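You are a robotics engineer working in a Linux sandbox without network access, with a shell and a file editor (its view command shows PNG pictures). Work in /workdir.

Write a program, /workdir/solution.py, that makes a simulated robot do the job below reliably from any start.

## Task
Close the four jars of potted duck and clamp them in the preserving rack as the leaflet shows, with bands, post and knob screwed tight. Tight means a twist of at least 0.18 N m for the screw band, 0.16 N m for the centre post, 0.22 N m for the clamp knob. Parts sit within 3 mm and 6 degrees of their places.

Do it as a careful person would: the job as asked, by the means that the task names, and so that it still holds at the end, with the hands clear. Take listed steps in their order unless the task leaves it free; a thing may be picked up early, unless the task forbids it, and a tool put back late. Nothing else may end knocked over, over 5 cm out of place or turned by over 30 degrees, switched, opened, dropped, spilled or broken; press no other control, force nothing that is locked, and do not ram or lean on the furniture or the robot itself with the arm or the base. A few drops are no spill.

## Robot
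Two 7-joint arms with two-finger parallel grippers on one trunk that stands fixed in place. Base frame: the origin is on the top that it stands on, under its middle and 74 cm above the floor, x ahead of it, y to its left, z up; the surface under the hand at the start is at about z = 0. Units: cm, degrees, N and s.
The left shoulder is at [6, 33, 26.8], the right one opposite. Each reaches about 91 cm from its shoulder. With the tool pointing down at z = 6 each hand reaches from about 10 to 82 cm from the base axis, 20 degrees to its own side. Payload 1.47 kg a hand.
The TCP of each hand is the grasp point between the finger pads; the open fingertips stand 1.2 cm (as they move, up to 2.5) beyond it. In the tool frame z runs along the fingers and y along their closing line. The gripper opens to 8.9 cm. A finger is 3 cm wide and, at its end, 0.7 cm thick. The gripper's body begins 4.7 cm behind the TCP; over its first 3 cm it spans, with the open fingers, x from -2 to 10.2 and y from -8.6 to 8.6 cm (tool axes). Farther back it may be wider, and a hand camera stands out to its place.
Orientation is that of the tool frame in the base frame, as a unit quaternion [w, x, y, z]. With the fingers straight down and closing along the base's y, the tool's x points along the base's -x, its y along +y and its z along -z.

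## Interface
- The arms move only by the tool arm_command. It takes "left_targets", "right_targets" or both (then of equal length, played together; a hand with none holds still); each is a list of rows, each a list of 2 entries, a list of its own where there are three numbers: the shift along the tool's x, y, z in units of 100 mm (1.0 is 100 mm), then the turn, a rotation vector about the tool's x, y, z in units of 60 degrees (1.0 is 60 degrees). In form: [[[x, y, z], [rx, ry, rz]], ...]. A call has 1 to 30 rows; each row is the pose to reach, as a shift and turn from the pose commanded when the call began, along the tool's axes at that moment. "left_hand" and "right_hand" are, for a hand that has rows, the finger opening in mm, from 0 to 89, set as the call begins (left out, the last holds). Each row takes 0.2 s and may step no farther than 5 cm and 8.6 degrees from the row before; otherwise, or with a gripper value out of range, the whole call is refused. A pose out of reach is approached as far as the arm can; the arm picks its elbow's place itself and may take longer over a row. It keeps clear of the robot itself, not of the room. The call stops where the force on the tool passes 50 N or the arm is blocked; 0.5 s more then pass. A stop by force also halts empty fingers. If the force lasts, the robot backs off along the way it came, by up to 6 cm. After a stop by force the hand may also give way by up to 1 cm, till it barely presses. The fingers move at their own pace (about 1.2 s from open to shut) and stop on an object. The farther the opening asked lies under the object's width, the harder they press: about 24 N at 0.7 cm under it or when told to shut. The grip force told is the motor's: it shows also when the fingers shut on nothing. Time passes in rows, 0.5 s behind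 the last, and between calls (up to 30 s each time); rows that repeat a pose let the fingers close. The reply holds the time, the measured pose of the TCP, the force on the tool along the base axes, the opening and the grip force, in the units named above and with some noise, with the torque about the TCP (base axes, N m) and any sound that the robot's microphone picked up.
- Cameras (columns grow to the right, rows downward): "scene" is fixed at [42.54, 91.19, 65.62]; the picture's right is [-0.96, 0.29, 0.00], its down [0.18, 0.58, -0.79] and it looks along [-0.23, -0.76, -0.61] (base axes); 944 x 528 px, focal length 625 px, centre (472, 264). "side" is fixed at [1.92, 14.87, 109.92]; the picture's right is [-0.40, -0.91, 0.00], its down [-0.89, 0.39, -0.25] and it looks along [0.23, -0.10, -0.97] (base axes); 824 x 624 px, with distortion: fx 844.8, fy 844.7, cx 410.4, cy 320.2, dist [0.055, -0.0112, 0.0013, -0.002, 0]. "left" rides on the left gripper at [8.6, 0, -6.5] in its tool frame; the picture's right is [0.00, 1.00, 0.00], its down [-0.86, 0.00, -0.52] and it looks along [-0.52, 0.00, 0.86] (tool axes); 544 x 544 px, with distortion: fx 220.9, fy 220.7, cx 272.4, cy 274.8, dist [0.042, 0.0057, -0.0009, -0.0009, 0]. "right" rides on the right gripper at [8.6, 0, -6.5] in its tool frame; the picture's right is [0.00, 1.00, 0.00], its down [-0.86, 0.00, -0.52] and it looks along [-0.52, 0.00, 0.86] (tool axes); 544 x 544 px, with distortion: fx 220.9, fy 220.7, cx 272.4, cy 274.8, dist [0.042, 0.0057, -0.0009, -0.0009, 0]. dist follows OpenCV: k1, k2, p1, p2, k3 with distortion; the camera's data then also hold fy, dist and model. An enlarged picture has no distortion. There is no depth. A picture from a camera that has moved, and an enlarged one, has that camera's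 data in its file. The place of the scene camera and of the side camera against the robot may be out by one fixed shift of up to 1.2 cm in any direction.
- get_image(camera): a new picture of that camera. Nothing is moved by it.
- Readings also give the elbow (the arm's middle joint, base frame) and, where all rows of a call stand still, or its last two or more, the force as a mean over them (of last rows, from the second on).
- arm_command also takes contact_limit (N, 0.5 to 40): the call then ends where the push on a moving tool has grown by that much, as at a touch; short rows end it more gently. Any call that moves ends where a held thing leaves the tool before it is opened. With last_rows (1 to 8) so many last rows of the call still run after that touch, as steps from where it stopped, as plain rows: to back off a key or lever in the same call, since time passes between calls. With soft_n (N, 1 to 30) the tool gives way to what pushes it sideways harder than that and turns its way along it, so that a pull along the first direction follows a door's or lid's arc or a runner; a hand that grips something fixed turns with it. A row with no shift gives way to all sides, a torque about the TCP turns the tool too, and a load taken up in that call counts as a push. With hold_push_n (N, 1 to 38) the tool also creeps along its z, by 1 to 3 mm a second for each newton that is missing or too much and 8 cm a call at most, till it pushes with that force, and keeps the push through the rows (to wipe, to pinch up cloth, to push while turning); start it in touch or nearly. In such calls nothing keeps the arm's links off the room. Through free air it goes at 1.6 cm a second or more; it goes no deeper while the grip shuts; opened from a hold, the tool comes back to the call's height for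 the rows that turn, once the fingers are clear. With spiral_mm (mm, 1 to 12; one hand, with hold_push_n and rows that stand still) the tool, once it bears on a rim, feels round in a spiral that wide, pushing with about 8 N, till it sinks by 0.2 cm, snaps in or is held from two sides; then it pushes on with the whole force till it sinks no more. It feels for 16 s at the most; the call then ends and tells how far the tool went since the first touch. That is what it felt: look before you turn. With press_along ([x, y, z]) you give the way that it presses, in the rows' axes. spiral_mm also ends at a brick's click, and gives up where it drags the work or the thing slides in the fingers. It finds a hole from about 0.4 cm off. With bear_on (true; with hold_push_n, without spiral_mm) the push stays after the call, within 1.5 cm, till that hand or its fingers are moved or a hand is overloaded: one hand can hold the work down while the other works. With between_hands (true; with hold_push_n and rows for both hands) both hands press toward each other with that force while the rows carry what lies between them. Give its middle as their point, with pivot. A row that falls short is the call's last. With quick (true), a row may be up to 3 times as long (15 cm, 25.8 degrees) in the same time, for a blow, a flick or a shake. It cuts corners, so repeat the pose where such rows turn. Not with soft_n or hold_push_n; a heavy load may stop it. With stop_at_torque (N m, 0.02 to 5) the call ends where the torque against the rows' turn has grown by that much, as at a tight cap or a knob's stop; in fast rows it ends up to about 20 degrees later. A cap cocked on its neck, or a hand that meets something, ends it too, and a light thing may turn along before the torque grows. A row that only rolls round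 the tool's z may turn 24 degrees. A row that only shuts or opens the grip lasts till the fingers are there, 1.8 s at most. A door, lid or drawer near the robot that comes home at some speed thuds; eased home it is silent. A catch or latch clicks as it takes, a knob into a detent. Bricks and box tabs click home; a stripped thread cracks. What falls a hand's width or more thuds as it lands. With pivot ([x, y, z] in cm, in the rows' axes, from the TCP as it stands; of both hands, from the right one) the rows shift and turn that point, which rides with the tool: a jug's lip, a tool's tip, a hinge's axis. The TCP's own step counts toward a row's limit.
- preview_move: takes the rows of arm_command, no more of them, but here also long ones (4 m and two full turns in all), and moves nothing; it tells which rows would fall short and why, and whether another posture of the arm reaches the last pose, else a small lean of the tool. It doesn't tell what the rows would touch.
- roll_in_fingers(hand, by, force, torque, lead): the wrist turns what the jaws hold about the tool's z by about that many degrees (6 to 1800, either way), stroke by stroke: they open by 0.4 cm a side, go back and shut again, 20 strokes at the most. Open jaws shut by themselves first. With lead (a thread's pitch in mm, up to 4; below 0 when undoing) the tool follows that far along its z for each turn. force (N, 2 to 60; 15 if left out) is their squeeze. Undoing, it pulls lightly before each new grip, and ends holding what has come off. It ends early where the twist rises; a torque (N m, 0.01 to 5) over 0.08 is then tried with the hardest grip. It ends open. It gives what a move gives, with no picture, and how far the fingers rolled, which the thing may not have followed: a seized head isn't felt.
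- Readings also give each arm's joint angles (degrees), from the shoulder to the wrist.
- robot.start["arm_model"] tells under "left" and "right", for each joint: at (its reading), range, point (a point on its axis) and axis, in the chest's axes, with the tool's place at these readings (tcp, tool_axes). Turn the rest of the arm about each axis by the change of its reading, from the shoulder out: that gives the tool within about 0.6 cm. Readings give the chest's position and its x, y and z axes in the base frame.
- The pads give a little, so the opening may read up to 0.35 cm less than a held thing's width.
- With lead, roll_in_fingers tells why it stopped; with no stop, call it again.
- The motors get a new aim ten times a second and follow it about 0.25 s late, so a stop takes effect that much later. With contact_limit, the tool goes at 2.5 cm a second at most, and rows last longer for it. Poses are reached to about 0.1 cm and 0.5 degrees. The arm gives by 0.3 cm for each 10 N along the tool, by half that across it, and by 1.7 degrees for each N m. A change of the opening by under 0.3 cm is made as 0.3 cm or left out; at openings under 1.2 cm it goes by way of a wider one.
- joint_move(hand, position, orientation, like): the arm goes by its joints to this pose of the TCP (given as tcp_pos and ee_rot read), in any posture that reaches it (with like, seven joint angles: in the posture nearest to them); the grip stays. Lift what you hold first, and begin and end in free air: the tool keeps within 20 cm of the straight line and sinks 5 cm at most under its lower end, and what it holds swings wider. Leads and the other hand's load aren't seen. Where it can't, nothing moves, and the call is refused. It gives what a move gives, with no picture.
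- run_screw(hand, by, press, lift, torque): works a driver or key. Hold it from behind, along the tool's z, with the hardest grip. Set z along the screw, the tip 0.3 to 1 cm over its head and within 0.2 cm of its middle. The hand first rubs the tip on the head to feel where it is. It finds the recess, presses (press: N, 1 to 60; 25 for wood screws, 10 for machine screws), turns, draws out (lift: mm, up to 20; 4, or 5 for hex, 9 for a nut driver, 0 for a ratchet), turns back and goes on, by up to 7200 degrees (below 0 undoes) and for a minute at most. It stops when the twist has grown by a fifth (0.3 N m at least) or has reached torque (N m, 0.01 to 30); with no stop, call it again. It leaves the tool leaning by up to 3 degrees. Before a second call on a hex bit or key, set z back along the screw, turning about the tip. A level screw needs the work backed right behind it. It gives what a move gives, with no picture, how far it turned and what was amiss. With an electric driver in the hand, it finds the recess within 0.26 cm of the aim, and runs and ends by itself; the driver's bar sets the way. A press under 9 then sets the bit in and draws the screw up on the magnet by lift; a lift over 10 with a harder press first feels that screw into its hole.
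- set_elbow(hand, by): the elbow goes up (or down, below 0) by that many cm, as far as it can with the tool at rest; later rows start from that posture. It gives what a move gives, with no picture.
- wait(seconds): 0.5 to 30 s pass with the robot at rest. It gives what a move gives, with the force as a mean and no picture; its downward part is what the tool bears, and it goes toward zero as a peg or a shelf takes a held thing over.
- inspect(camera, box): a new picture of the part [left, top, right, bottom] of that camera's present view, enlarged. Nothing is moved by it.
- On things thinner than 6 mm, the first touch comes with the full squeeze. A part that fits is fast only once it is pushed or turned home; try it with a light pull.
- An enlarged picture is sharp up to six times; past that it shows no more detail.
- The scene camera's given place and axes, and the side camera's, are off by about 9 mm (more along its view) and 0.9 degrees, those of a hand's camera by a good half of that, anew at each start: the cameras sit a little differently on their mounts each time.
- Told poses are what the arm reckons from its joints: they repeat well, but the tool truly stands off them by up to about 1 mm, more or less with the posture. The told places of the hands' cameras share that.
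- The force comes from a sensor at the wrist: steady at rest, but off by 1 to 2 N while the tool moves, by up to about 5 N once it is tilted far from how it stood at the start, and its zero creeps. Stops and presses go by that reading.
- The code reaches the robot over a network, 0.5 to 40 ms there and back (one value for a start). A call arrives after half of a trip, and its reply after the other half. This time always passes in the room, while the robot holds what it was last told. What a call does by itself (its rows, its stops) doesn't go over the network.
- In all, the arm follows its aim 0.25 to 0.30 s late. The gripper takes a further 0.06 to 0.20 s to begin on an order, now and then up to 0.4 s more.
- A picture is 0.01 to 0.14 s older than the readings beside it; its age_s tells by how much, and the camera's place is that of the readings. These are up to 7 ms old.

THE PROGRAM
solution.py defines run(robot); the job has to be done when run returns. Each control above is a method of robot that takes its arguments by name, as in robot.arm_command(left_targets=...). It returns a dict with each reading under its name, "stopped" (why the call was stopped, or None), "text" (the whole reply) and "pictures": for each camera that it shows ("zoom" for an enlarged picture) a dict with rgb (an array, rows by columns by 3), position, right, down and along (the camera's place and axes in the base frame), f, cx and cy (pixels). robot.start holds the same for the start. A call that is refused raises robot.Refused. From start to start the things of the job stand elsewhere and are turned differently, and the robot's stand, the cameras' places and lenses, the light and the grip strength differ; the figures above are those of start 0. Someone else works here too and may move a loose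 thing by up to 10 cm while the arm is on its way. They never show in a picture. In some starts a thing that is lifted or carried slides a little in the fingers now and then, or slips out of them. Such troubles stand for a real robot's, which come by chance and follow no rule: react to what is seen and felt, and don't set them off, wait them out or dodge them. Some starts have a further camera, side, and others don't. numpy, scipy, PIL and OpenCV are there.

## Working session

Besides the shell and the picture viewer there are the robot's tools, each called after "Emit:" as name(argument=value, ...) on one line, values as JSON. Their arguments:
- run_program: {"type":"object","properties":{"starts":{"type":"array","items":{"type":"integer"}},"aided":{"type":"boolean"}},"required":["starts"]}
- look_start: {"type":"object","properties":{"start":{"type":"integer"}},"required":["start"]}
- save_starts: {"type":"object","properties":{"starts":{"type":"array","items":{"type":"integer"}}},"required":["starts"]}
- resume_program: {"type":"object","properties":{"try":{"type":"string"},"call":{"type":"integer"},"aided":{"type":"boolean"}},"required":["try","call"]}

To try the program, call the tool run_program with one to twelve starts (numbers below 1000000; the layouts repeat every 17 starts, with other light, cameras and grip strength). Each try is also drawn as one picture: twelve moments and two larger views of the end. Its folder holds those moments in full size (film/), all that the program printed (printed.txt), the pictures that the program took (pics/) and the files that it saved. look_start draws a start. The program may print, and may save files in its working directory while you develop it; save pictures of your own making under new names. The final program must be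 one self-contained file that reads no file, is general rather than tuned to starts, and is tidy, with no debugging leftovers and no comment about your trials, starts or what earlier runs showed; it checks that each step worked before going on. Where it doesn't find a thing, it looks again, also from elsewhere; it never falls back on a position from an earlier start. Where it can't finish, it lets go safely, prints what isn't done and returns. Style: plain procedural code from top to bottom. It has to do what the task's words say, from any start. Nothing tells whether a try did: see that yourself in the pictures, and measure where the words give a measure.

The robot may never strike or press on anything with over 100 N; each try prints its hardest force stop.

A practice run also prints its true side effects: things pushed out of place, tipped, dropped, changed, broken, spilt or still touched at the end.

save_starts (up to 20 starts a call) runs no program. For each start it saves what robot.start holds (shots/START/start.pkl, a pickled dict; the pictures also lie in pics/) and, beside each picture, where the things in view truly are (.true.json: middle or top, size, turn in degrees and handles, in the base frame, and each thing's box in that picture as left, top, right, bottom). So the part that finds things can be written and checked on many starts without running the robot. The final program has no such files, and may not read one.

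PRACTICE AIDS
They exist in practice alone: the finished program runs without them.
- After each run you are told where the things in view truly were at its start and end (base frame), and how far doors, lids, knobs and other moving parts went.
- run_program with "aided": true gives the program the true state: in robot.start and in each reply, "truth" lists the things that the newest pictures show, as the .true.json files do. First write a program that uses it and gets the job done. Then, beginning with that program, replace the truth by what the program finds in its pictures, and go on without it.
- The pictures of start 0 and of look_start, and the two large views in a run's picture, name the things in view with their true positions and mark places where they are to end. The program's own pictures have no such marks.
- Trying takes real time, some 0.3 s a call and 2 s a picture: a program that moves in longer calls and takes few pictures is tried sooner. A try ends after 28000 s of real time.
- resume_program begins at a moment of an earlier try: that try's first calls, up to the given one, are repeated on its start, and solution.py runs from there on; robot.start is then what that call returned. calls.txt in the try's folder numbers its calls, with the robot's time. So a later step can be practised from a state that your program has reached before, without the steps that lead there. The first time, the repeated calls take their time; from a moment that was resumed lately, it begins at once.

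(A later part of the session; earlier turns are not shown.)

```bash
cd /workdir; ls runs | tail -30; f=$(ls -d runs/023_*107*)/printed.txt; awk '/>> install post/{p=1} p{print} />> screw_home post/{exit}' $f | cut -c1-260 | head -120
```

```text
017_start0
017_start1
017_start2
017_start3
018_start0
019_start0
020_start12
020_start13
020_start15
020_start4
020_start5
020_start6
020_start7
020_start9
021_start22
021_start25
021_start27
021_start31
022_start0
022_start3
022_start5
022_start8
023_start100
023_start101
023_start102
023_start103
023_start104
023_start105
023_start106
023_start107
[ 152] >> install post
[ 152] >> pick_up left post [39.79 58.    0.63] lean 0.2 pitch 0
[ 170] joint r  [27.96, -74.01, 35.97] q [-78, -2, 16, 98, 1, 84, 0] gap 8.89 F [0.1, 0.3, 0.5] Tz 0.0   
[ 174] joint l  [39.81, 58.0, 21.97] q [-39, -8, 2, 128, 0, 61, -141] gap 8.89 F [0.0, 0.1, 0.0] Tz 0.0   
[ 175] arm_c l {'left_hand': 41.0} [39.81, 58.01, 21.98] q [-39, -8, 2, 127, 0, 61, -141] gap 4.1 F [-0.1, 0.0, 0.0] Tz -0.01   
[ 175]   fit#117 post [39.7  58.06  0.79] lean 0.2 score 0.70 delta [-0.09  0.06  0.16 -0.    0.   -0.  ] 
[ 178] arm_c l {'contact_limit': 6} [39.81, 58.02, 15.82] q [-38, -4, 2, 134, 0, 50, -142] gap 4.1 F [0.0, 0.0, 0.0] Tz 0.0   
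[ 178]   fit#118 post [39.73 58.04  0.91] lean 0.1 score 0.75 delta [ 0.03 -0.02  0.12  0.06 -0.18  0.  ] 
[ 178]   fit#119 post [39.73 58.04  0.91] lean 0.1 score 0.75 delta [-0.   -0.02  0.11  0.06  0.06  0.  ] 
[ 180] arm_c l {'contact_limit': 6} [39.79, 58.02, 15.83] q [-38, -4, 2, 134, 0, 50, -141] gap 4.1 F [-0.1, 0.0, -0.2] Tz 0.0   
[ 185] arm_c l {'contact_limit': 5} [39.66, 58.0, 8.64] q [-38, 4, 1, 138, -1, 38, -141] gap 4.1 F [0.0, 0.0, 0.2] Tz 0.0   
[ 187] arm_c l {'left_hand': 17.0} [39.69, 58.0, 8.65] q [-38, 4, 1, 138, 0, 38, -141] gap 2.41 F [0.2, 0.1, 0.4] Tz 0.01   
[ 189] arm_c l  [39.66, 58.07, 10.69] q [-38, 1, 1, 137, 0, 41, -142] gap 2.41 F [0.0, 0.0, -1.2] Tz 0.01   
[ 190] arm_c l  [39.68, 58.06, 21.94] q [-37, -9, 0, 128, 0, 61, -142] gap 2.41 F [-0.1, 0.0, -1.1] Tz 0.0   
[ 190]   fit#120 post [39.7  58.15 14.11] lean 0.6 score 0.82 delta [ 0.1  -0.04 -0.14 -0.59  0.46 -0.  ] 
[ 190] << pick_up True
[ 190] >> set_on left
[ 192] joint r  [28.01, -73.99, 35.95] q [-78, -2, 16, 98, 1, 84, 0] gap 8.89 F [0.2, 0.6, 0.6] Tz 0.0   
[ 197] joint l  [36.56, 22.38, 21.95] q [17, -29, 2, 146, 1, 63, 100] gap 2.41 F [-0.1, 0.0, -1.1] Tz -0.01   
[ 197]   fit#121 post [36.56 22.25 14.13] lean 0.1 score 0.81 delta [-0.03 -0.01  0.01  0.01 -0.1   0.  ] 
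[ 197]   fit#122 rack [36.49 22.19  0.  ] lean 0.0 score 0.84 delta [-0.1  -0.01  0.    0.   -0.    0.  ] 
[ 204] arm_c l {'contact_limit': 6} [36.48, 22.3, 11.44] q [16, -18, 3, 156, 2, 42, 100] gap 2.41 F [0.1, 0.0, -1.0] Tz 0.01   
[ 204]   fit#123 post [36.45 22.17  3.65] lean 0.2 score 0.78 delta [ 0.01 -0.03  0.03 -0.01 -0.14  0.  ] 
[ 204] >> lower_onto left goal [36.49 22.19  0.66]
[ 205] arm_c l {'contact_limit': 5} [36.52, 22.29, 10.32] q [16, -17, 3, 157, 2, 39, 100] gap 2.41 F [-0.1, 0.1, -1.1] Tz 0.0   
[ 206] arm_c l {'contact_limit': 5} [36.52, 22.28, 10.28] q [16, -16, 4, 157, 1, 39, 101] gap 2.41 F [-0.1, 0.1, -1.1] Tz 0.0   
[ 208] arm_c l {'contact_limit': 4} [36.52, 22.25, 9.58] q [16, -15, 4, 157, 1, 37, 101] gap 2.41 F [-0.3, -0.1, -1.4] Tz -0.01  STOP stopped in row 10 (left hand): the force on the tool changed by as much as was asked; the commanded pose now lies on the row's
[ 226] arm_c l {'hold_push_n': 6, 'spiral_mm': 3, 'press_along': [-0.002062391854452345, -0.009785859313269519, 0.9999499904981946]} [35.77, 21.88, 8.7] q [16, -15, 5, 159, 2, 36, 101] gap 2.41 F [-1.8, 1.6, 6.7] Tz -0.01   the left tool went since the first t
[ 226] << lower_onto True
[ 227] arm_c l {'left_hand': 37.0} [35.77, 21.89, 8.7] q [16, -15, 5, 159, 2, 36, 101] gap 3.67 F [0.0, 0.0, 0.1] Tz 0.0   
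[ 229] arm_c l  [35.63, 21.92, 15.7] q [15, -25, 5, 154, 3, 51, 100] gap 3.67 F [-0.1, 0.3, 0.0] Tz -0.01   
[ 229]   fit#124 post [35.74 21.86  1.1 ] lean 0.4 score 0.77 delta [ 0.79  0.23  0.04  0.33 -0.13 -0.  ] 
[ 229]   fit#125 post [35.74 21.86  1.1 ] lean 0.4 score 0.77 delta [ 0.79  0.23  0.03  0.33 -0.13 -0.  ] 
[ 229] << set_on False
[ 229] >> pick_up left post [35.74 21.86  1.1 ] lean 0.4 pitch 0
[ 232] joint r  [28.01, -73.99, 35.94] q [-78, -2, 16, 98, 1, 84, 0] gap 8.89 F [0.2, 0.7, 0.6] Tz 0.0   
[ 233] arm_c l  [35.62, 21.95, 22.03] q [15, -31, 5, 146, 3, 64, 100] gap 3.67 F [0.1, 0.1, -0.1] Tz 0.0   
[ 238] joint l  [35.72, 21.96, 22.02] q [22, -30, -1, 146, 0, 64, -122] gap 3.67 F [-0.2, 0.1, 0.0] Tz -0.01   
[ 239] arm_c l {'left_hand': 41.0} [35.72, 21.96, 22.02] q [22, -30, -1, 146, 0, 64, -122] gap 4.07 F [-0.1, 0.1, 0.1] Tz 0.0   
[ 239]   fit#126 post [35.73 21.8   1.07] lean 0.4 score 0.71 delta [ 0.02  0.05 -0.03  0.   -0.    0.  ] 
[ 242] arm_c l {'contact_limit': 6} [35.74, 21.87, 16.04] q [22, -25, -2, 153, 0, 52, -122] gap 4.07 F [-0.1, 0.2, 0.1] Tz 0.0   
[ 242]   fit#127 post [35.76 21.9   1.04] lean 0.2 score 0.80 delta [-0.04 -0.09 -0.02 -0.41  0.3   0.  ] 
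[ 242]   fit#128 post [35.76 21.9   1.04] lean 0.3 score 0.80 delta [-0.03 -0.05 -0.03 -0.09  0.25  0.  ] 
[ 243] arm_c l {'contact_limit': 6} [35.73, 21.87, 16.05] q [22, -25, -1, 153, -1, 52, -121] gap 4.07 F [-0.2, 0.1, 0.2] Tz -0.01   
[ 249] arm_c l {'contact_limit': 5} [35.77, 21.85, 8.64] q [22, -14, -2, 159, -1, 36, -121] gap 4.07 F [0.0, 0.2, 0.2] Tz 0.0   
[ 251] arm_c l {'left_hand': 17.0} [35.78, 21.85, 8.65] q [22, -15, -2, 159, -1, 36, -121] gap 2.48 F [-0.1, 0.1, 0.3] Tz 0.0   
[ 252] arm_c l  [35.68, 21.89, 10.66] q [22, -18, -2, 158, -1, 41, -121] gap 2.48 F [-0.2, 0.0, -10.4] Tz 0.0   
[ 254] arm_c l  [35.74, 21.89, 22.0] q [21, -30, 0, 146, -1, 64, -122] gap 2.48 F [0.0, 0.0, -10.5] Tz 0.0   
[ 254]   fit#129 post [35.8  22.01 14.36] lean 0.3 score 0.84 delta [ 0.08  0.04  0.05 -0.12 -0.01 -0.  ] 
[ 254] << pick_up True
[ 254] >> set_on left
[ 255] joint r  [28.01, -73.99, 35.95] q [-78, -2, 16, 98, 1, 84, 0] gap 8.89 F [-0.1, 0.5, 0.7] Tz 0.0   
[ 256] joint l  [36.46, 22.14, 21.97] q [20, -28, 0, 145, 0, 64, -138] gap 2.48 F [0.0, 0.1, -10.4] Tz 0.0   
[ 256]   fit#130 post [36.48 22.17 14.33] lean 0.3 score 0.83 delta [-0.05 -0.07 -0.   -0.06  0.34  0.  ] 
[ 256]   fit#131 rack [36.47 21.9   0.  ] lean 0.0 score 0.09 delta [-0.06 -0.28  0.    0.    0.    0.24] 
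[ 256] << set_on False
[ 256] >> put_back left
[ 259] joint r  [28.01, -73.99, 35.95] q [-78, -2, 16, 98, 1, 84, 0] gap 8.89 F [0.0, 0.9, 0.8] Tz 0.0   
[ 260] joint l  [35.85, 21.96, 22.46] q [21, -30, -1, 145, 0, 64, -122] gap 2.48 F [-0.1, 0.1, -1.3] Tz -0.01   heard: thud
[ 265] arm_c l {'contact_limit': 5} [35.6, 21.86, 10.18] q [21, -18, 0, 158, -1, 40, -122] gap 2.48 F [-0.1, 0.0, -1.2] Tz 0.0   
[ 269] arm_c l {'contact_limit': 4} [35.64, 21.87, 8.67] q [21, -15, 0, 159, -1, 36, -121] gap 2.48 F [-0.3, 0.9, -1.2] Tz 0.0  STOP stopped in row 17 (left hand): the force on the tool changed by as much as was asked; the commanded pose now lies on the row's 
[ 270] arm_c l {'left_hand': 37.0} [35.66, 21.75, 8.77] q [21, -15, 0, 159, -1, 36, -121] gap 3.71 F [-0.1, 0.1, 0.1] Tz -0.01   
[ 273] arm_c l  [35.57, 21.69, 16.07] q [22, -26, 0, 153, -1, 52, -121] gap 3.71 F [-0.2, 0.2, 0.0] Tz -0.01   
[ 273] << put_back 
[ 273] >> find_rack_again 
[ 273] joint r  [28.01, -73.99, 35.94] q [-78, -2, 16, 98, 1, 84, 0] gap 8.89 F [0.1, 0.7, 1.0] Tz 0.0   
[ 274] arm_c l  [35.51, 21.76, 22.04] q [22, -30, -1, 146, -1, 64, -121] gap 3.71 F [0.0, 0.1, 0.0] Tz -0.02   
[ 278] joint l  [22.98, 16.02, 43.98] q [44, -49, 6, 123, -6, 96, 47] gap 3.71 F [-0.1, 0.1, 0.2] Tz -0.02   
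[ 278] >> look_around left ['rack']
[ 278]   fit#132 rack [35.69 21.91 -0.04] lean 0.1 score 0.90 delta [-0.01 -0.01  0.05 -0.08  0.03 -0.01] 
[ 278]   fit#133 rack [35.69 21.91 -0.04] lean 0.1 score 0.90 delta [-0.01 -0.01  0.05  0.05 -0.06 -0.01] 
[ 278] << look_around 
[ 278] << find_rack_again 
[ 278] >> pick_up right post [35.76 21.9   1.04] lean 0.3 pitch 0
[ 286] joint l  [25.45, 45.03, 42.94] q [-8, -49, -10, 122, -10, 101, 12] gap 3.71 F [-0.1, 0.0, 0.2] Tz -0.01   
[ 288] joint l  [28.07, 73.87, 35.97] q [-51, -2, -10, 98, 0, 84, 0] gap 3.71 F [-0.1, 0.3, 0.0] Tz -0.01   
[ 291] joint r  [31.82, -25.98, 31.94] q [0, -43, 9, 138, 8, 85, -42] gap 8.89 F [-0.3, 0.7, 0.7] Tz 0.0   
[ 293] joint r  [35.64, 21.97, 21.89] q [58, 32, 5, 75, -3, 74, -94] gap 8.89 F [-0.3, 0.8, 0.7] Tz 0.0   
[ 294] arm_c r {'right_hand': 41.0} [35.68, 21.86, 21.99] q [58, 31, 5, 76, -3, 73, -94] gap 4.07 F [-0.4, 0.8, 0.9] Tz 0.0   
[ 294]   fit#134 post [35.81 21.96  1.08] lean 0.3 score 0.68 delta [-0.05 -0.05  0.04  0.    0.    0.  ] 
[ 298] arm_c r {'contact_limit': 6} [35.73, 21.9, 16.03] q [58, 33, 5, 82, -4, 64, -94] gap 4.07 F [-0.2, 0.8, 1.1] Tz 0.0   
[ 298]   fit#135 post [35.82 21.92  1.06] lean 0.1 score 0.78 delta [-0.01  0.05 -0.01  0.13 -0.19 -0.  ] 
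[ 298]   fit#136 post [35.82 21.92  1.06] lean 0.1 score 0.78 delta [-0.04  0.03 -0.01  0.04  0.07 -0.  ] 
[ 299] arm_c r {'contact_limit': 6} [35.86, 21.99, 16.08] q [57, 34, 5, 81, -3, 65, -94] gap 4.07 F [-0.2, 0.8, 1.0] Tz 0.0   
[ 304] arm_c r {'contact_limit': 5} [35.82, 21.89, 8.7] q [57, 38, 6, 86, -5, 55, -93] gap 4.07 F [-0.3, 1.0, 0.9] Tz 0.0   
[ 306] arm_c r {'right_hand': 17.0} [35.8, 21.86, 8.69] q [57, 39, 6, 86, -5, 56, -93] gap 2.48 F [-0.6, 0.4, 0.9] Tz 0.01   
[ 307] arm_c r  [35.8, 21.9, 10.77] q [57, 37, 6, 85, -5, 58, -93] gap 2.48 F [-0.4, 0.6, -0.1] Tz 0.0   
[ 309] arm_c r  [35.79, 21.83, 22.0] q [58, 32, 5, 75, -3, 74, -94] gap 2.48 F [-0.3, 0.8, 0.2] Tz -0.01   
[ 309]   fit#137 post [35.79 21.83 14.35] lean 0.3 score 0.85 delta [-0.03  0.03  0.04 -0.1   0.45  0.  ] 
[ 309] << pick_up True
[ 309] >> set_on right
[ 311] joint r  [35.67, 21.96, 21.98] q [64, 32, -3, 74, 1, 74, -39] gap 2.48 F [-0.4, 0.5, -0.1] Tz 0.0   
[ 311]   fit#138 post [35.69 21.99 14.35] lean 0.3 score 0.81 delta [-0.06  0.    0.02  0.08 -0.26 -0.  ] 
[ 311]   fit#139 rack [35.66 21.66  0.01] lean 0.0 score 0.83 delta [-0.07 -0.24  0.01  0.   -0.    0.05] 
[ 318] arm_c r {'contact_limit': 6} [35.67, 21.62, 11.2] q [63, 36, -2, 86, 1, 58, -39] gap 2.48 F [-0.4, 0.9, -0.2] Tz 0.0   
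[ 318]   fit#140 post [35.7  21.72  3.54] lean 0.4 score 0.75 delta [-0.02 -0.   -0.03 -0.08  0.25 -0.  ] 
[ 318] >> lower_onto right goal [35.66 21.66  0.67]
[ 319] arm_c r {'contact_limit': 5} [35.58, 21.6, 10.24] q [63, 37, -2, 86, 1, 57, -39] gap 2.48 F [-0.3, 0.6, -0.3] Tz 0.0   
[ 320] arm_c r {'contact_limit': 5} [35.6, 21.57, 10.14] q [63, 37, -2, 86, 1, 57, -39] gap 2.48 F [-0.4, 0.6, -0.4] Tz 0.0   
[ 324] arm_c r {'contact_limit': 4} [35.63, 21.57, 8.72] q [63, 38, -1, 88, 0, 55, -39] gap 2.48 F [-0.1, 1.8, -1.3] Tz 0.0  STOP stopped in row 16 (right hand): the force on the tool changed by as much as was asked; the commanded pose now lies on the row's li
[ 324] << lower_onto True
[ 325] arm_c r {'right_hand': 37.0} [35.65, 21.6, 8.76] q [63, 38, -1, 88, 0, 55, -39] gap 3.71 F [-0.4, 1.0, 1.0] Tz -0.01   
[ 327] arm_c r  [35.67, 21.65, 16.02] q [62, 33, -1, 83, 0, 64, -38] gap 3.71 F [-0.5, 0.8, 1.0] Tz 0.0   
[ 327]   fit#141 post [35.69 21.66  1.07] lean 0.1 score 0.81 delta [-0.02 -0.02  0.    0.06  0.13 -0.  ] 
[ 327]   fit#142 post [35.69 21.68  1.07] lean 0.0 score 0.81 delta [-0.   -0.03  0.    0.    0.03 -0.  ] 
[ 327] << set_on True
[ 327] << install 
[ 327] >> screw_home post
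```

```bash
cd /workdir; grep -h "spiral" runs/02[13]_*/printed.txt | cut -c1-420; cat dev/summ.py; cat dev/x2.py
```

```text
[1378] arm_c l {'hold_push_n': 6, 'spiral_mm': 3, 'press_along': [0.034702829278437514, 0.022152699247812078, 0.9991521263331765]} [36.28, 22.21, 12.0] q [20, -20, 0, 157, -1, 41, -152] gap 3.39 F [-0.1, 0.2, -1.6] Tz 0.03  STOP stopped in row 3 (left hand): it sank and bears again, or is held from two sides; the commanded pose is now the measured one the left tool went since the first touch: [-0.11, -0.02, -2.7] | s
[ 212] arm_c l {'hold_push_n': 6, 'spiral_mm': 3, 'press_along': [0.005169528965154657, -0.00944548505814221, 0.9999420277107544]} [33.41, 10.96, 8.66] q [36, -8, 3, 152, 1, 35, 52] gap 2.48 F [0.3, -0.7, 0.0] Tz 0.0  STOP stopped in row 3 (left hand): it sank and bears again, or is held from two sides; the commanded pose is now the measured one the left tool went since the first touch: [-0.33, 0.26, -0.05] | stopped
[ 214] arm_c l {'hold_push_n': 6, 'spiral_mm': 3, 'press_along': [-0.008241947755009003, -0.0034711356872138836, 0.9999600099575207]} [34.62, 12.91, 8.51] q [31, -8, 4, 153, 1, 34, 27] gap 2.4 F [1.7, -1.9, -1.3] Tz 0.0   the left tool went since the first touch: [-0.9, 0.08, -0.16]
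[1470] arm_c l {'hold_push_n': 6, 'spiral_mm': 3, 'press_along': [-0.012025900092214567, -0.01853092788660608, 0.9997559614419077]} [35.5, 22.64, 11.89] q [19, -21, 0, 157, 1, 44, -59] gap 3.4 F [1.3, 0.1, -2.5] Tz -0.03  STOP stopped in row 3 (left hand): it sank and bears again, or is held from two sides; the commanded pose is now the measured one the left tool went since the first touch: [-0.12, 0.0, -2.7] | stopp
[1408] arm_c l {'hold_push_n': 6, 'spiral_mm': 3, 'press_along': [0.0067617753759013285, 0.012891758611416846, 0.9998940348625303]} [35.73, 20.16, 11.93] q [23, -18, 0, 155, 1, 43, 116] gap 3.4 F [-0.5, 1.3, -2.7] Tz 0.02  STOP stopped in row 3 (left hand): it sank and bears again, or is held from two sides; the commanded pose is now the measured one the left tool went since the first touch: [-0.06, -0.01, -2.65] | s
[ 567] arm_c l {'hold_push_n': 6, 'spiral_mm': 3, 'press_along': [-0.01185511789600665, -0.002736719757296169, 0.9999259805328801]} [34.92, 6.23, 6.25] q [35, 3, 8, 145, 1, 32, -92] gap 5.16 F [2.8, -0.6, 2.4] Tz 0.05   the left tool went since the first touch: [-0.22, 0.18, -0.02]
[ 514] arm_c l {'hold_push_n': 6, 'spiral_mm': 3, 'press_along': [0.005554967199717058, -0.0010550441300182043, 0.9999840144828789]} [30.2, 12.21, 6.28] q [38, -10, 2, 159, 1, 31, 111] gap 5.19 F [-1.4, 2.5, -2.7] Tz 0.0   the left tool went since the first touch: [-0.22, 0.17, 0.03]
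[ 226] arm_c l {'hold_push_n': 6, 'spiral_mm': 3, 'press_along': [-0.002062391854452345, -0.009785859313269519, 0.9999499904981946]} [35.77, 21.88, 8.7] q [16, -15, 5, 159, 2, 36, 101] gap 2.41 F [-1.8, 1.6, 6.7] Tz -0.01   the left tool went since the first touch: [-0.72, -0.37, -0.11]
import re,sys,ast,numpy as np
for f in sys.argv[1:]:
    L=open(f).read().split('\n'); print('==',f)
    out=[];i=0
    while i<len(L):
        l=L[i]
        m=re.match(r'\[ *(\d+)\] >> twist_tight (\w+) (\w+)',l)
        if m:
            tz=[];grips=0
            while '<< twist_tight' not in L[i]:
                mm=re.search(r'Tz (-?[\d.]+)',L[i])
                if mm: tz.append(float(mm[1]))
                grips+= "_hand'" in L[i]
                i+=1
            out.append('%s %s %s n%d g%d T%.2f(%s)'%(m[1],m[2][0],m[3],len(tz),grips,max(tz)-tz[0],' '.join('%.2f'%(t-tz[0]) for t in tz[-4:]))+('' if 'True' in L[i] else ' FALSE'))
        i+=1
    print('  '+'\n  '.join(out))
    for l in L:
        if re.search(r'False$|REFUSED|left the tool|heard|blocked|spiral|Stopped|Not done|Traceback|put_back \w|>> find_rack|DIFF|stops so far: [1-9].*STOP',l) or ('STOP' in l and not re.search('as much as was asked|twist at the wrist|too hard',l)):
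            print('   !',l[:60],'...',l[-130:] if len(l)>190 else l[60:])

# ================= experiment: how dropped parts land =================
def _save(view, name, truth):
    cv2.imwrite(name + '.png', view['rgb'][:, :, ::-1])
    pickle.dump(dict(pose=view['pose'], f=view['f'], centre=view['centre'], truth=truth), open(name + '.pkl', 'wb'))
def _truths():
    seen = {}
    for cam in ('scene', 'left', 'right'):
        for t in rig['robot'].get_image(camera=cam)['truth']: seen[(t['name'], tuple(t['centre']))] = t
    return list(seen.values())
def _centre(t): return (t['pose'] @ up(PARTS[t['kind']]['body'][-1][2] / 2))[:3, 3]
def assemble():
    take_stock()
    rack = known('rack')[0]
    rng = np.random.default_rng(int(abs(rack['pose'][0, 3] * 1000)))
    todo = known('lid') + known('band') + known('knob') + known('cross') + known('post') + known('jar')
    for n, thing in enumerate(todo):
        kind = thing['kind']
        _, plan = choose_hold(thing)
        if plan is None: continue
        hand, grip, joints = plan
        if not pick_up(hand, thing, grip, joints):
            if rig['held'][hand]: put_back(hand)
            continue
        way = rack['pose'][:3, 3] - tool(hand)[:3, 3]; way[2] = 0
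        f = rng.uniform(0, max(norm(way) - 10, 1))
        glide(hand, frame(way / norm(way) * f) @ tool(hand))
        step = np.r_[tool(hand)[:3, :3].T @ way / norm(way) * rng.uniform(1, 4), 0, 0, 0]
        at = held_pose(hand)[:3, 3]
        steer(hand, np.arange(1, 6)[:, None] * step, **{hand + '_hand': 10 * PARTS[kind]['width'] + 15})
        rig['held'][hand] = None
        order('wait', seconds=3) if False else rig['robot'].wait(seconds=3)
        ts = [t for t in _truths() if kind in t['name'] and 'board' not in t['name']
              and not any(norm(_centre(o) - t['centre']) < 1 for o in things if o is not thing and o['kind'] == kind)]
        if not ts:
            _log('DROP', kind, 'from', at, 'not seen'); forget(thing); continue
        t = min(ts, key=lambda t: norm(at - t['centre']))
        _log('DROP', n, kind, 'from', at, 'speed %.0f' % (5 * norm(step)), 'lands', t['centre'], 'tilt', t['tilt'], 'yaw', t['yaw'], 'size', t['size'])
        thing['pose'] = frame(t['centre']) @ up(-PARTS[kind]['body'][-1][2] / 2)
        c = np.array(t['centre'])
        heading = bearing(SHOULDER[hand], c)
        for k, pose in enumerate([pointing([c[0], c[1], 32], heading), pointing([c[0], c[1], 20], heading + 90)]):
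            if k and t['tilt'] < 5 and c[2] < 5: break
            _, _, j = best_way(hand, [[pose]], 8.9, obstacles(hand))
            if j and bring(hand, j[0]):
                if k == 0: _save(wide_view(hand), 'd%02d_%s_wide' % (n, kind), _t['truth'])
                _save(close_view(hand, kind, thing['pose'], 4.5 if kind == 'post' else 2), 'd%02d_%s_close%d' % (n, kind, k), _t['truth'])
def report(): pass
def _things(): pass
```

```bash
cd /workdir; grep -n -B6 -A12 "left the tool" runs/023_start102/printed.txt | cut -c1-330 | head -60; echo ------; grep -n -B3 -A3 "left the tool" runs/020_start7/printed.txt | cut -c1-330 | head -60
```

```text
658-[ 975]   fit#233 band [28.24 -8.67  0.94] lean 0.5 score 0.86 delta [ 0.03  0.07  0.21 -0.2   0.19  0.  ] 
659-[ 975]   fit#234 band [28.24 -8.67  0.94] lean 0.5 score 0.86 delta [ 0.05  0.07  0.21 -0.02 -0.46 -0.  ] 
660-[ 976] arm_c r {'contact_limit': 6} [28.21, -8.76, 6.79] q [50, -9, -3, 157, -1, 31, 33] gap 6.71 F [0.7, 0.2, 0.1] Tz 0.02   
661-[ 978] arm_c r {'contact_limit': 5} [28.21, -8.61, 3.9] q [50, -3, -2, 158, -1, 25, 34] gap 6.71 F [0.2, 0.4, 0.2] Tz 0.01   
662-[ 980] arm_c r {'right_hand': 43.0} [28.2, -8.62, 3.9] q [50, -3, -2, 158, -1, 25, 34] gap 5.07 F [0.7, 0.2, 0.3] Tz 0.01   
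663-[ 982] arm_c r  [28.22, -8.64, 5.91] q [50, -7, -2, 157, -1, 30, 34] gap 5.07 F [0.3, 0.5, -0.6] Tz 0.01   
664:[ 983] arm_c r  [28.16, -8.64, 18.65] q [51, -25, -3, 148, -2, 57, 35] gap 4.33 F [0.1, 0.5, -0.3] Tz 0.01  STOP stopped in row 5 (right hand): the held thing left the tool; the commanded pose is now the measured one stopped in row 5 (right hand): the held thing left the tool; the commanded pose is now the measured one
665-[ 983] << pick_up False
666-[ 984] arm_c r  [28.15, -8.68, 22.03] q [51, -27, -3, 144, -2, 63, 34] gap 4.33 F [0.4, 0.4, 0.2] Tz 0.0   
667-[ 985] arm_c r  [28.13, -8.67, 27.99] q [51, -29, -2, 136, -2, 74, 34] gap 4.33 F [0.3, 0.2, 0.2] Tz 0.0   
668-[ 985] >> look_around right ['band']
669-[ 985]   fit#235 band [27.75 -5.59  0.59] lean 0.4 score 0.89 delta [ 0.3  -0.08  0.28 -1.78 -8.39  0.  ] 
670-[ 985]   fit#236 band [27.75 -5.59  0.58] lean 0.4 score 0.90 delta [ 0.02 -0.01  0.24  0.35  0.01  0.  ] 
671-[ 985] << look_around 
672-[ 985] >> pick_up left band [27.75 -5.59  0.58] lean 0.4 pitch 0
673-[ 992] joint r  [28.03, -41.39, 35.05] q [-16, -48, -1, 135, -4, 92, 7] gap 4.33 F [0.4, 0.7, 0.1] Tz 0.01   
674-[ 994] joint r  [27.95, -74.04, 35.96] q [-80, -2, 18, 98, 1, 84, 0] gap 4.33 F [0.0, 0.5, 0.3] Tz 0.02   
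675-[ 996] joint l  [27.89, 34.17, 31.97] q [2, -52, -3, 142, -2, 90, -59] gap 6.32 F [0.6, 0.0, 0.7] Tz 0.0   
676-[ 998] joint l  [27.84, -5.59, 22.02] q [50, -4, 10, 123, 1, 62, -120] gap 6.32 F [0.4, 0.1, 0.1] Tz 0.0   
------
427-[ 680] << pick_up True
428-[ 680] >> set_on left
429-[ 682] joint r  [27.97, -74.0, 36.01] q [-80, -2, 17, 98, 1, 85, 0] gap 3.67 F [0.3, 0.4, -0.4] Tz 0.02   
430:[ 683] joint l  [36.27, 23.47, 22.3] q [16, -30, 1, 146, 1, 64, 138] gap 3.72 F [-0.7, -1.2, 0.5] Tz 0.0  STOP stopped (left hand): the held thing left the tool; the commanded pose is now the measured one heard: thud | stopped (left hand): the held thing left the tool; the commanded pose is now the measured one
431-[ 684] joint r  [27.99, -73.98, 36.0] q [-80, -2, 17, 98, 1, 85, 0] gap 3.67 F [0.0, 0.2, -0.4] Tz 0.01   
432-[ 688] joint l  [35.76, 27.72, 22.01] q [11, -34, -1, 148, 0, 65, -2] gap 3.72 F [-0.7, 0.0, 0.2] Tz 0.0   
433-[ 688] << set_on False
--
774-[1348] arm_c r {'contact_limit': 6} [11.85, 2.58, 4.87] q [9, 39, 73, 130, -37, 66, -144] gap 6.12 F [-0.7, 0.8, -0.8] Tz 0.04   
775-[1350] arm_c r {'contact_limit': 5} [11.59, 1.78, 2.92] q [11, 40, 70, 132, -39, 64, -143] gap 6.12 F [-0.7, 0.2, -1.2] Tz 0.04   
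776-[1352] arm_c r {'right_hand': 37.0} [11.6, 1.8, 3.03] q [11, 40, 70, 132, -39, 64, -143] gap 4.44 F [-0.7, 0.3, -1.1] Tz 0.04   
777:[1354] arm_c r  [11.65, 1.86, 4.99] q [8, 38, 74, 132, -37, 66, -144] gap 3.64 F [-0.9, 0.6, -1.1] Tz 0.05  STOP stopped in row 4 (right hand): the held thing left the tool; the commanded pose is now the measured one stopped in row 4 (right hand): the held thing left the tool; the commanded pose is now the measured one
778-[1355] arm_c r  [11.64, 1.87, 21.96] q [-12, 33, 104, 121, -23, 89, -148] gap 3.64 F [-0.8, 0.6, -1.4] Tz 0.05   
779-[1355] << pick_up False
780-[1355] TRUTH pick_up [('rack', [40.2, 23.6, 1.0], -178.0, 0), ('jar', [35.8, 27.7, 4.3], -85.0, 0), ('lid', [36.1, 19.0, 7.9], 169.0, 0), ('jar', [36.1, 19.0, 4.3], -30.0, 0), ('lid', [35.8, 27.7, 7.9], -135.0, 0), ('jar', [44.7, 19.4, 4.3], 97.0, 0), ('lid', [11.3, 1.1, 0.7], 13.0, 0), ('jar', [44.4, 28.1, 4.3], 163.0, 0), 
--
1370-[2548] arm_c l {'hold_push_n': 6, 'spiral_mm': 3, 'press_along': [-0.17491521762393325, -0.004620401974971822, 0.9845726578212303]} [36.21, 19.17, 11.89] q [22, -24, 3, 163, -1, 30, 13] gap 4.39 F [-0.4, 2.0, 6.4] Tz 0.03   the left tool went since the first touch: [0.24, 0.0, -0.02]
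1371-[2548] << lower_onto False
1372-[2548] TRUTH lower_onto [('rack', [40.2, 23.6, 1.0], -178.0, 0), ('jar', [35.8, 27.7, 4.3], -85.0, 0), ('lid', [36.3, 19.2, 7.9], 38.0, 0), ('jar', [36.2, 19.1, 4.3], -162.0, 0), ('lid', [35.8, 27.7, 7.9], -135.0, 0), ('jar', [44.7, 19.4, 4.3], 97.0, 0), ('lid', [36.5, 19.1, 9.2], -132.0, 0), ('jar', [44.4, 28.1, 4.3], 163.
1373:[2550] arm_c l  [36.15, 19.19, 21.76] q [22, -35, 3, 153, 0, 52, 13] gap 3.67 F [0.0, 0.1, 0.2] Tz 0.01  STOP stopped in row 3 (left hand): the held thing left the tool; the commanded pose is now the measured one stopped in row 3 (left hand): the held thing left the tool; the commanded pose is now the measured one
1374-[2550] << set_on False
1375-[2550] TRUTH set_on [('rack', [40.2, 23.6, 1.0], -178.0, 0), ('jar', [35.7, 27.9, 4.3], -86.0, 0), ('lid', [36.3, 19.1, 7.9], 39.0, 0), ('jar', [36.2, 19.1, 4.3], -161.0, 0), ('lid', [35.7, 27.9, 7.9], -137.0, 0), ('jar', [44.7, 19.4, 4.3], 97.0, 0), ('lid', [34.8, 23.7, 2.8], 170.0, 74), ('jar', [44.4, 28.1, 4.3], 163.0, 0
1376-[2551] arm_c l  [36.19, 19.25, 27.77] q [22, -38, 3, 144, 0, 63, 12] gap 3.67 F [-0.1, 0.4, 0.2] Tz 0.01   
```

```bash
cd /workdir; grep -h DROP runs/022_*/printed.txt | cut -c1-200; cat dev/slides.py; python3 dev/slides.py runs/02[013]_*/printed.txt 2>&1 | cut -c1-220 | head -60
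```

```text
[ 191] DROP 0 lid from [24.14 -7.63 18.82] speed 19 lands [14.7, 1.2, 0.7] tilt 0 yaw -102.0 size [4.5, 4.5, 1.3]
[ 225] DROP 1 lid from [22.33  1.09 18.91] speed 7 lands [23.6, 1.5, 1.6] tilt 0 yaw 145.0 size [4.5, 4.5, 1.3]
[ 255] DROP 2 lid from [18.52 -0.03 18.99] speed 11 lands [11.4, -6.2, 0.7] tilt 0 yaw -13.0 size [4.5, 4.5, 1.3]
[ 294] DROP 3 lid from [  5.9  -14.23  19.26] speed 12 lands [4.6, -15.7, 0.7] tilt 180 yaw 135.0 size [4.5, 4.5, 1.3]
[ 335] DROP 4 band from [29.84 -9.92 18.99] speed 19 lands [34.8, -7.9, 2.3] tilt 172 yaw -2.0 size [5.1, 5.1, 2.1]
[ 373] DROP 6 band from [28.54 -6.16 18.96] speed 19 lands [19.7, -8.8, 2.0] tilt 0 yaw -48.0 size [5.1, 5.1, 2.1]
[ 411] DROP 7 band from [35.   -0.88 19.1 ] speed 8 lands [43.9, 21.8, 1.1] tilt 0 yaw 36.0 size [5.1, 5.1, 2.1]
[ 445] DROP 8 knob from [30.31  2.56 18.6 ] speed 16 lands [32.4, 8.9, 1.7] tilt 180 yaw 96.0 size [3.8, 3.8, 2.1]
[ 479] DROP 9 cross from [38.14 -4.04 18.88] speed 9 lands [39.0, -3.8, 3.3] tilt 11 yaw -92.0 size [12.9, 12.9, 1.8]
[ 516] DROP 10 post from [34.64 46.11 14.11] speed 7 lands [28.0, 44.7, 2.2] tilt 90 yaw 101.0 size [2.5, 2.5, 11.0]
[ 553] DROP 11 jar from [27.48 26.56 16.4 ] speed 10 lands [30.3, 26.4, 3.2] tilt 91 yaw -39.0 size [5.2, 5.2, 7.2]
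[ 595] DROP 12 jar from [25.72 30.36 16.43] speed 18 lands [31.2, 25.5, 3.2] tilt 90 yaw -36.0 size [5.2, 5.2, 7.2]
[ 632] DROP 13 jar from [34.41 30.87 16.37] speed 11 lands [27.6, 27.7, 2.6] tilt 90 yaw -72.0 size [5.2, 5.2, 7.2]
[ 670] DROP 14 jar from [26.71 33.04 16.31] speed 6 lands [26.2, 30.4, 2.6] tilt 90 yaw 106.0 size [5.2, 5.2, 7.2]
[ 211] DROP 1 lid from [32.32  1.44 18.81] speed 12 lands [50.9, 12.3, 0.7] tilt 1 yaw -151.0 size [4.5, 4.5, 1.3]
[ 245] DROP 2 lid from [ 25.8  -16.98  18.98] speed 19 lands [30.7, -15.3, 1.6] tilt 180 yaw -20.0 size [4.5, 4.5, 1.3]
[ 282] DROP 3 lid from [19.72 -5.51 18.93] speed 10 lands [19.1, -4.0, 1.3] tilt 23 yaw -92.0 size [4.5, 4.5, 1.3]
[ 321] DROP 4 band from [ 34.05 -16.44  18.96] speed 9 lands [41.2, -11.1, 3.1] tilt 150 yaw 121.0 size [5.1, 5.1, 2.1]
[ 354] DROP 5 band from [35.11 -1.1  19.03] speed 5 lands [34.9, -0.8, 1.9] tilt 4 yaw 83.0 size [5.1, 5.1, 2.1]
[ 383] DROP 6 band from [ 33.82 -18.79  19.04] speed 18 lands [37.3, -21.7, 2.0] tilt 180 yaw -4.0 size [5.1, 5.1, 2.1]
[ 421] DROP 7 band from [ 40.72 -26.61  19.03] speed 13 lands [40.0, -29.4, 2.0] tilt 180 yaw -9.0 size [5.1, 5.1, 2.1]
[ 456] DROP 8 knob from [45.03 -7.83 18.8 ] speed 14 lands [-34.5, -3.8, -72.9] tilt 180 yaw 131.0 size [3.8, 3.8, 2.1]
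[ 507] DROP 9 cross from [42.58 -4.63 18.77] speed 20 lands [40.2, 7.3, 3.3] tilt 4 yaw -90.0 size [12.9, 12.9, 1.8]
[ 540] DROP 10 post from [38.43 30.73 14.43] speed 12 lands [38.4, 30.7, 6.4] tilt 0 yaw 107.0 size [2.5, 2.5, 11.0]
[ 574] DROP 11 jar from [41.27 24.31 16.16] speed 11 lands [50.9, 17.7, 2.6] tilt 90 yaw -180.0 size [5.2, 5.2, 7.2]
[ 620] DROP 13 jar from [23.97 40.17 16.36] speed 10 lands [24.7, 35.3, 4.5] tilt 0 yaw -45.0 size [5.2, 5.2, 7.2]
[ 653] DROP 14 jar from [44.48 34.76 16.55] speed 13 lands [46.3, 45.7, 2.6] tilt 90 yaw 131.0 size [5.2, 5.2, 7.2]
[ 194] DROP 0 lid from [29.64 12.69 18.78] speed 14 lands [42.7, 37.3, 1.6] tilt 180 yaw 150.0 size [4.5, 4.5, 1.3]
[ 243] DROP 2 lid from [32.16  7.58 19.02] speed 11 lands [28.3, 9.9, 0.8] tilt 5 yaw 95.0 size [4.5, 4.5, 1.3]
[ 287] DROP 3 lid from [27.73 11.14 18.93] speed 7 lands [27.7, 13.1, 0.7] tilt 0 yaw -163.0 size [4.5, 4.5, 1.3]
[ 324] DROP 4 band from [33.67 10.51 19.  ] speed 8 lands [35.9, 11.7, 1.5] tilt 169 yaw 84.0 size [5.1, 5.1, 2.1]
[ 363] DROP 5 band from [35.25  7.18 19.02] speed 5 lands [35.7, 7.9, 2.7] tilt 18 yaw 82.0 size [5.1, 5.1, 2.1]
[ 400] DROP 6 band from [41.57 -0.72 18.92] speed 15 lands [35.2, -3.5, 2.0] tilt 180 yaw -39.0 size [5.1, 5.1, 2.1]
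[ 443] DROP band from [ 51.02 -11.06  19.15] not seen
[ 475] DROP knob from [ 35.84 -18.79  18.83] not seen
[ 504] DROP cross from [40.42  9.82 18.85] not seen
[ 537] DROP jar from [28.62 46.56 16.42] not seen
[ 563] DROP jar from [37.28 33.45 16.41] not seen
[ 589] DROP jar from [38.75 43.42 16.35] not seen
[ 616] DROP jar from [32.02 45.03 16.42] not seen
[ 189] DROP 0 lid from [27.04 -4.28 19.08] speed 6 lands [27.7, 0.2, 0.7] tilt 0 yaw -104.0 size [4.5, 4.5, 1.3]
[ 220] DROP 1 lid from [21.52  1.08 18.83] speed 6 lands [21.9, -0.4, 1.1] tilt 167 yaw -160.0 size [4.5, 4.5, 1.3]
[ 257] DROP lid from [23.78 -1.19 18.97] not seen
[ 283] DROP lid from [27.98 -2.21 18.75] not seen
[ 311] DROP band from [ 33.26 -11.97  19.06] not seen
[ 340] DROP band from [33.63 -7.22 18.25] not seen
[ 386] DROP band from [33.55 -3.86 18.92] not seen
[ 417] DROP knob from [ 39.12 -29.68  18.69] not seen
[ 448] DROP cross from [40.58 -4.53 18.74] not seen
[ 474] DROP post from [39.4  45.69 14.24] not seen
[ 507] DROP jar from [37.69 23.82 16.34] not seen
[ 533] DROP jar from [38.69 23.54 16.39] not seen
[ 563] DROP jar from [25.64 36.37 16.42] not seen
import sys,re,glob
import numpy as np
for f in sys.argv[1:]:
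    L=open(f).read().split('\n'); out=[]; n=0
    kind=None; held=False
    for i,l in enumerate(L):
        m=re.search(r'>> pick_up (\w+) (\w+)',l)
        if m: kind=m.group(2); held=False; first=True
        if kind and i+1<len(L) and '<< pick_up True' in L[i+1]: held=True; n+=1
        if '>> lower_onto' in l or '<< set_on' in l: held=False
        m=re.search(r'\[ *(\d+)\] +fit#\d+ (\w+) \[(.*?)\] lean (\S+) score (\S+) delta \[(.*?)\](.*)',l)
        if m and held and m.group(2)==kind:
            d=np.array(m.group(6).split(),float)
            if np.abs(d[:3]).max()>0.2 or np.abs(d[3:]).max()>2 or float(m.group(5))<0.5:
                out.append('   t%s %s %s score %s d %s %s'%(m.group(1),kind,'first' if first else 'later',m.group(5),d,m.group(7)))
            first=False
    print(f,n,'carries'); print('\n'.join(out))
runs/020_start12/printed.txt 10 carries
   t605 lid later score 0.72 d [-0.08  0.06 -0.28  0.18  0.54 -0.  ]  TRUE off [0.02 0.04 0.03] tilt 1 yaw 10.0
   t733 lid later score 0.70 d [-0.02  0.16 -0.42  0.49  2.07 -0.  ]  TRUE off [ 0.04 -0.02  0.05] tilt 3 yaw -116.0
runs/020_start13/printed.txt 10 carries

runs/020_start15/printed.txt 10 carries

runs/020_start4/printed.txt 10 carries

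runs/020_start5/printed.txt 10 carries

runs/020_start6/printed.txt 10 carries

runs/020_start7/printed.txt 21 carries
   t781 lid later score 0.75 d [-0.03 -0.   -0.34 -0.2  -0.08  0.  ]  TRUE off [-0.12 -0.09  0.07] tilt 1 yaw -148.0
   t1536 lid later score 0.76 d [-0.12 -0.03 -0.44 -0.09  2.52  0.  ]  TRUE off [-0.   -0.05 -0.04] tilt 3 yaw 47.0
   t2522 lid later score 0.76 d [ 0.09  0.   -0.31 -0.08 -0.17  0.  ]  TRUE off [-0.01  0.01  0.01] tilt 0 yaw -131.0
runs/020_start9/printed.txt 11 carries

runs/021_start22/printed.txt 15 carries

runs/021_start25/printed.txt 15 carries

runs/021_start27/printed.txt 16 carries

runs/021_start31/printed.txt 15 carries

runs/023_start100/printed.txt 15 carries

runs/023_start101/printed.txt 15 carries

runs/023_start102/printed.txt 15 carries
   t540 jar later score 0.77 d [ 0.08  0.02 -0.26 -0.16 -0.69  0.  ]  
   t1124 band later score 0.68 d [-0.04  0.11  0.49  0.64  1.08 -0.  ]  
   t1429 cross later score 0.71 d [-0.04 -0.01 -0.29 -0.13  0.19  0.87]  
   t1474 knob later score 0.79 d [ 0.06 -0.04 -0.71  0.56 -0.2   0.  ]  
runs/023_start103/printed.txt 15 carries

runs/023_start104/printed.txt 15 carries
   t426 jar later score 0.75 d [ 0.01  0.02 -0.38  0.27 -0.26 -0.  ]  
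   t519 jar first score 0.61 d [ 0.4   0.02 -0.4   0.1  -3.08  0.  ]  
runs/023_start105/printed.txt 15 carries
   t661 lid later score 0.76 d [ 0.21  0.05  0.01 -0.31 -0.75 -0.  ]  
runs/023_start106/printed.txt 15 carries

runs/023_start107/printed.txt 17 carries
```

```bash
cd /workdir; for d in runs/02[013]_*; do echo "== $d"; awk '/>> install post/{p=1} p && /look_around [lr]|<< pick_up False|<< set_on False|<< steady False|<< gone_down False|find_rack/{print substr($0,1,80)}' $d/printed.txt | head -12 | tr '\n' ';'; echo; done; cat montage.py; ls runs/022_start0 | head -80 | tr '\n' ' '
```

```text
== runs/020_start12
[ 696] << pick_up False;
== runs/020_start13
[ 401] << pick_up False;[ 467] << pick_up False;[ 469] >> look_around left ['jar'];[ 660] << pick_up False;[ 664] >> look_around left ['lid'];[ 777] << pick_up False;[ 846] << pick_up False;
== runs/020_start15
[ 568] << pick_up False;[ 572] >> look_around left ['jar'];[ 687] << pick_up False;[ 701] << pick_up False;[ 782] << pick_up False;
== runs/020_start4
[ 693] << pick_up False;[ 697] >> look_around left ['lid'];[ 697] << pick_up False;[ 697] << pick_up False;
== runs/020_start5
[ 644] << pick_up False;[ 647] >> look_around left ['lid'];[ 792] << pick_up False;
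== runs/020_start6
[ 376] << pick_up False;[ 693] << pick_up False;[ 750] << pick_up False;
== runs/020_start7
[ 688] << set_on False;[ 689] >> look_around left ['lid'];[ 864] << set_on False;[1009] << set_on False;[1156] << set_on False;[1303] << set_on False;[1355] << pick_up False;[1356] >> look_around right ['lid'];[1481] << set_on False;[1626] << set_on False;[1772] << set_on False;[1923] << set_on False;
== runs/020_start9
[ 531] << pick_up False;[ 688] << pick_up False;[ 696] << pick_up False;[ 749] << pick_up False;[ 779] << set_on False;[ 806] << pick_up False;[ 809] << pick_up False;[ 812] << pick_up False;[ 831] << pick_up False;[ 840] << pick_up False;[ 842] >> look_around right ['lid'];[ 864] << pick_up False;
== runs/021_start22

== runs/021_start25
[ 615] << pick_up False;[ 618] >> look_around right ['lid'];
== runs/021_start27
[ 217] << set_on False;
== runs/021_start31
[ 645] << pick_up False;[1487] << pick_up False;[1490] >> look_around left ['knob'];
== runs/023_start100
[ 432] << pick_up False;[ 544] << pick_up False;[ 547] >> look_around left ['jar'];[ 675] << pick_up False;
== runs/023_start101
[ 513] << pick_up False;[ 516] >> look_around left ['jar'];
== runs/023_start102
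[ 983] << pick_up False;[ 985] >> look_around right ['band'];
== runs/023_start103
[ 666] << pick_up False;
== runs/023_start104

== runs/023_start105
[ 697] << pick_up False;[ 814] << pick_up False;[1080] << pick_up False;[1084] >> look_around left ['band'];
== runs/023_start106

== runs/023_start107
[ 229] << set_on False;[ 256] << set_on False;[ 273] >> find_rack_again ;[ 278] >> look_around left ['rack'];[ 278] << find_rack_again ;[ 765] << pick_up False;
import sys,cv2,numpy as np
def montage(files,cols,out,scale=1.0):
    ims=[]
    for f in files:
        im=cv2.imread(f) if isinstance(f,str) else f
        if im is None: continue
        im=cv2.resize(im,None,fx=scale,fy=scale,interpolation=cv2.INTER_AREA if scale<1 else cv2.INTER_CUBIC)
        if isinstance(f,str): cv2.putText(im,f[-28:],(3,14),cv2.FONT_HERSHEY_SIMPLEX,0.45,(0,255,0),1)
        ims.append(im)
    h=max(i.shape[0] for i in ims);w=max(i.shape[1] for i in ims)
    rows=(len(ims)+cols-1)//cols
    M=np.zeros((rows*h,cols*w,3),np.uint8)
    for k,i in enumerate(ims):
        M[(k//cols)*h:(k//cols)*h+i.shape[0],(k%cols)*w:(k%cols)*w+i.shape[1]]=i
    cv2.imwrite(out,M)
if __name__=='__main__':
    montage(sys.argv[4:],int(sys.argv[2]),sys.argv[1],float(sys.argv[3]))
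calls.txt d00_lid_close0.pkl d00_lid_close0.png d00_lid_wide.pkl d00_lid_wide.png d01_lid_close0.pkl d01_lid_close0.png d01_lid_wide.pkl d01_lid_wide.png d02_lid_close0.pkl d02_lid_close0.png d02_lid_wide.pkl d02_lid_wide.png d03_lid_close0.pkl d03_lid_close0.png d03_lid_close1.pkl d03_lid_close1.png d03_lid_wide.pkl d03_lid_wide.png d04_band_close0.pkl d04_band_close0.png d04_band_close1.pkl d04_band_close1.png d04_band_wide.pkl d04_band_wide.png d06_band_close0.pkl d06_band_close0.png d06_band_wide.pkl d06_band_wide.png d08_knob_close0.pkl d08_knob_close0.png d08_knob_close1.pkl d08_knob_close1.png d08_knob_wide.pkl d08_knob_wide.png d09_cross_close0.pkl d09_cross_close0.png d09_cross_close1.pkl d09_cross_close1.png d09_cross_wide.pkl d09_cross_wide.png d10_post_close0.pkl d10_post_close0.png d10_post_close1.pkl d10_post_close1.png d10_post_wide.pkl d10_post_wide.png d11_jar_close0.pkl d11_jar_close0.png d11_jar_close1.pkl d11_jar_close1.png d11_jar_wide.pkl d11_jar_wide.png d12_jar_close0.pkl d12_jar_close0.png d12_jar_close1.pkl d12_jar_close1.png d12_jar_wide.pkl d12_jar_wide.png d13_jar_close0.pkl d13_jar_close0.png d13_jar_close1.pkl d13_jar_close1.png d13_jar_wide.pkl d13_jar_wide.png d14_jar_close0.pkl d14_jar_close0.png d14_jar_close1.pkl d14_jar_close1.png d14_jar_wide.pkl d14_jar_wide.png film film.png fit001_rack.jpg fit002_rack.jpg fit003_rack.jpg fit004_rack.jpg fit005_rack.jpg fit006_rack.jpg fit007_rack.jpg 
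```

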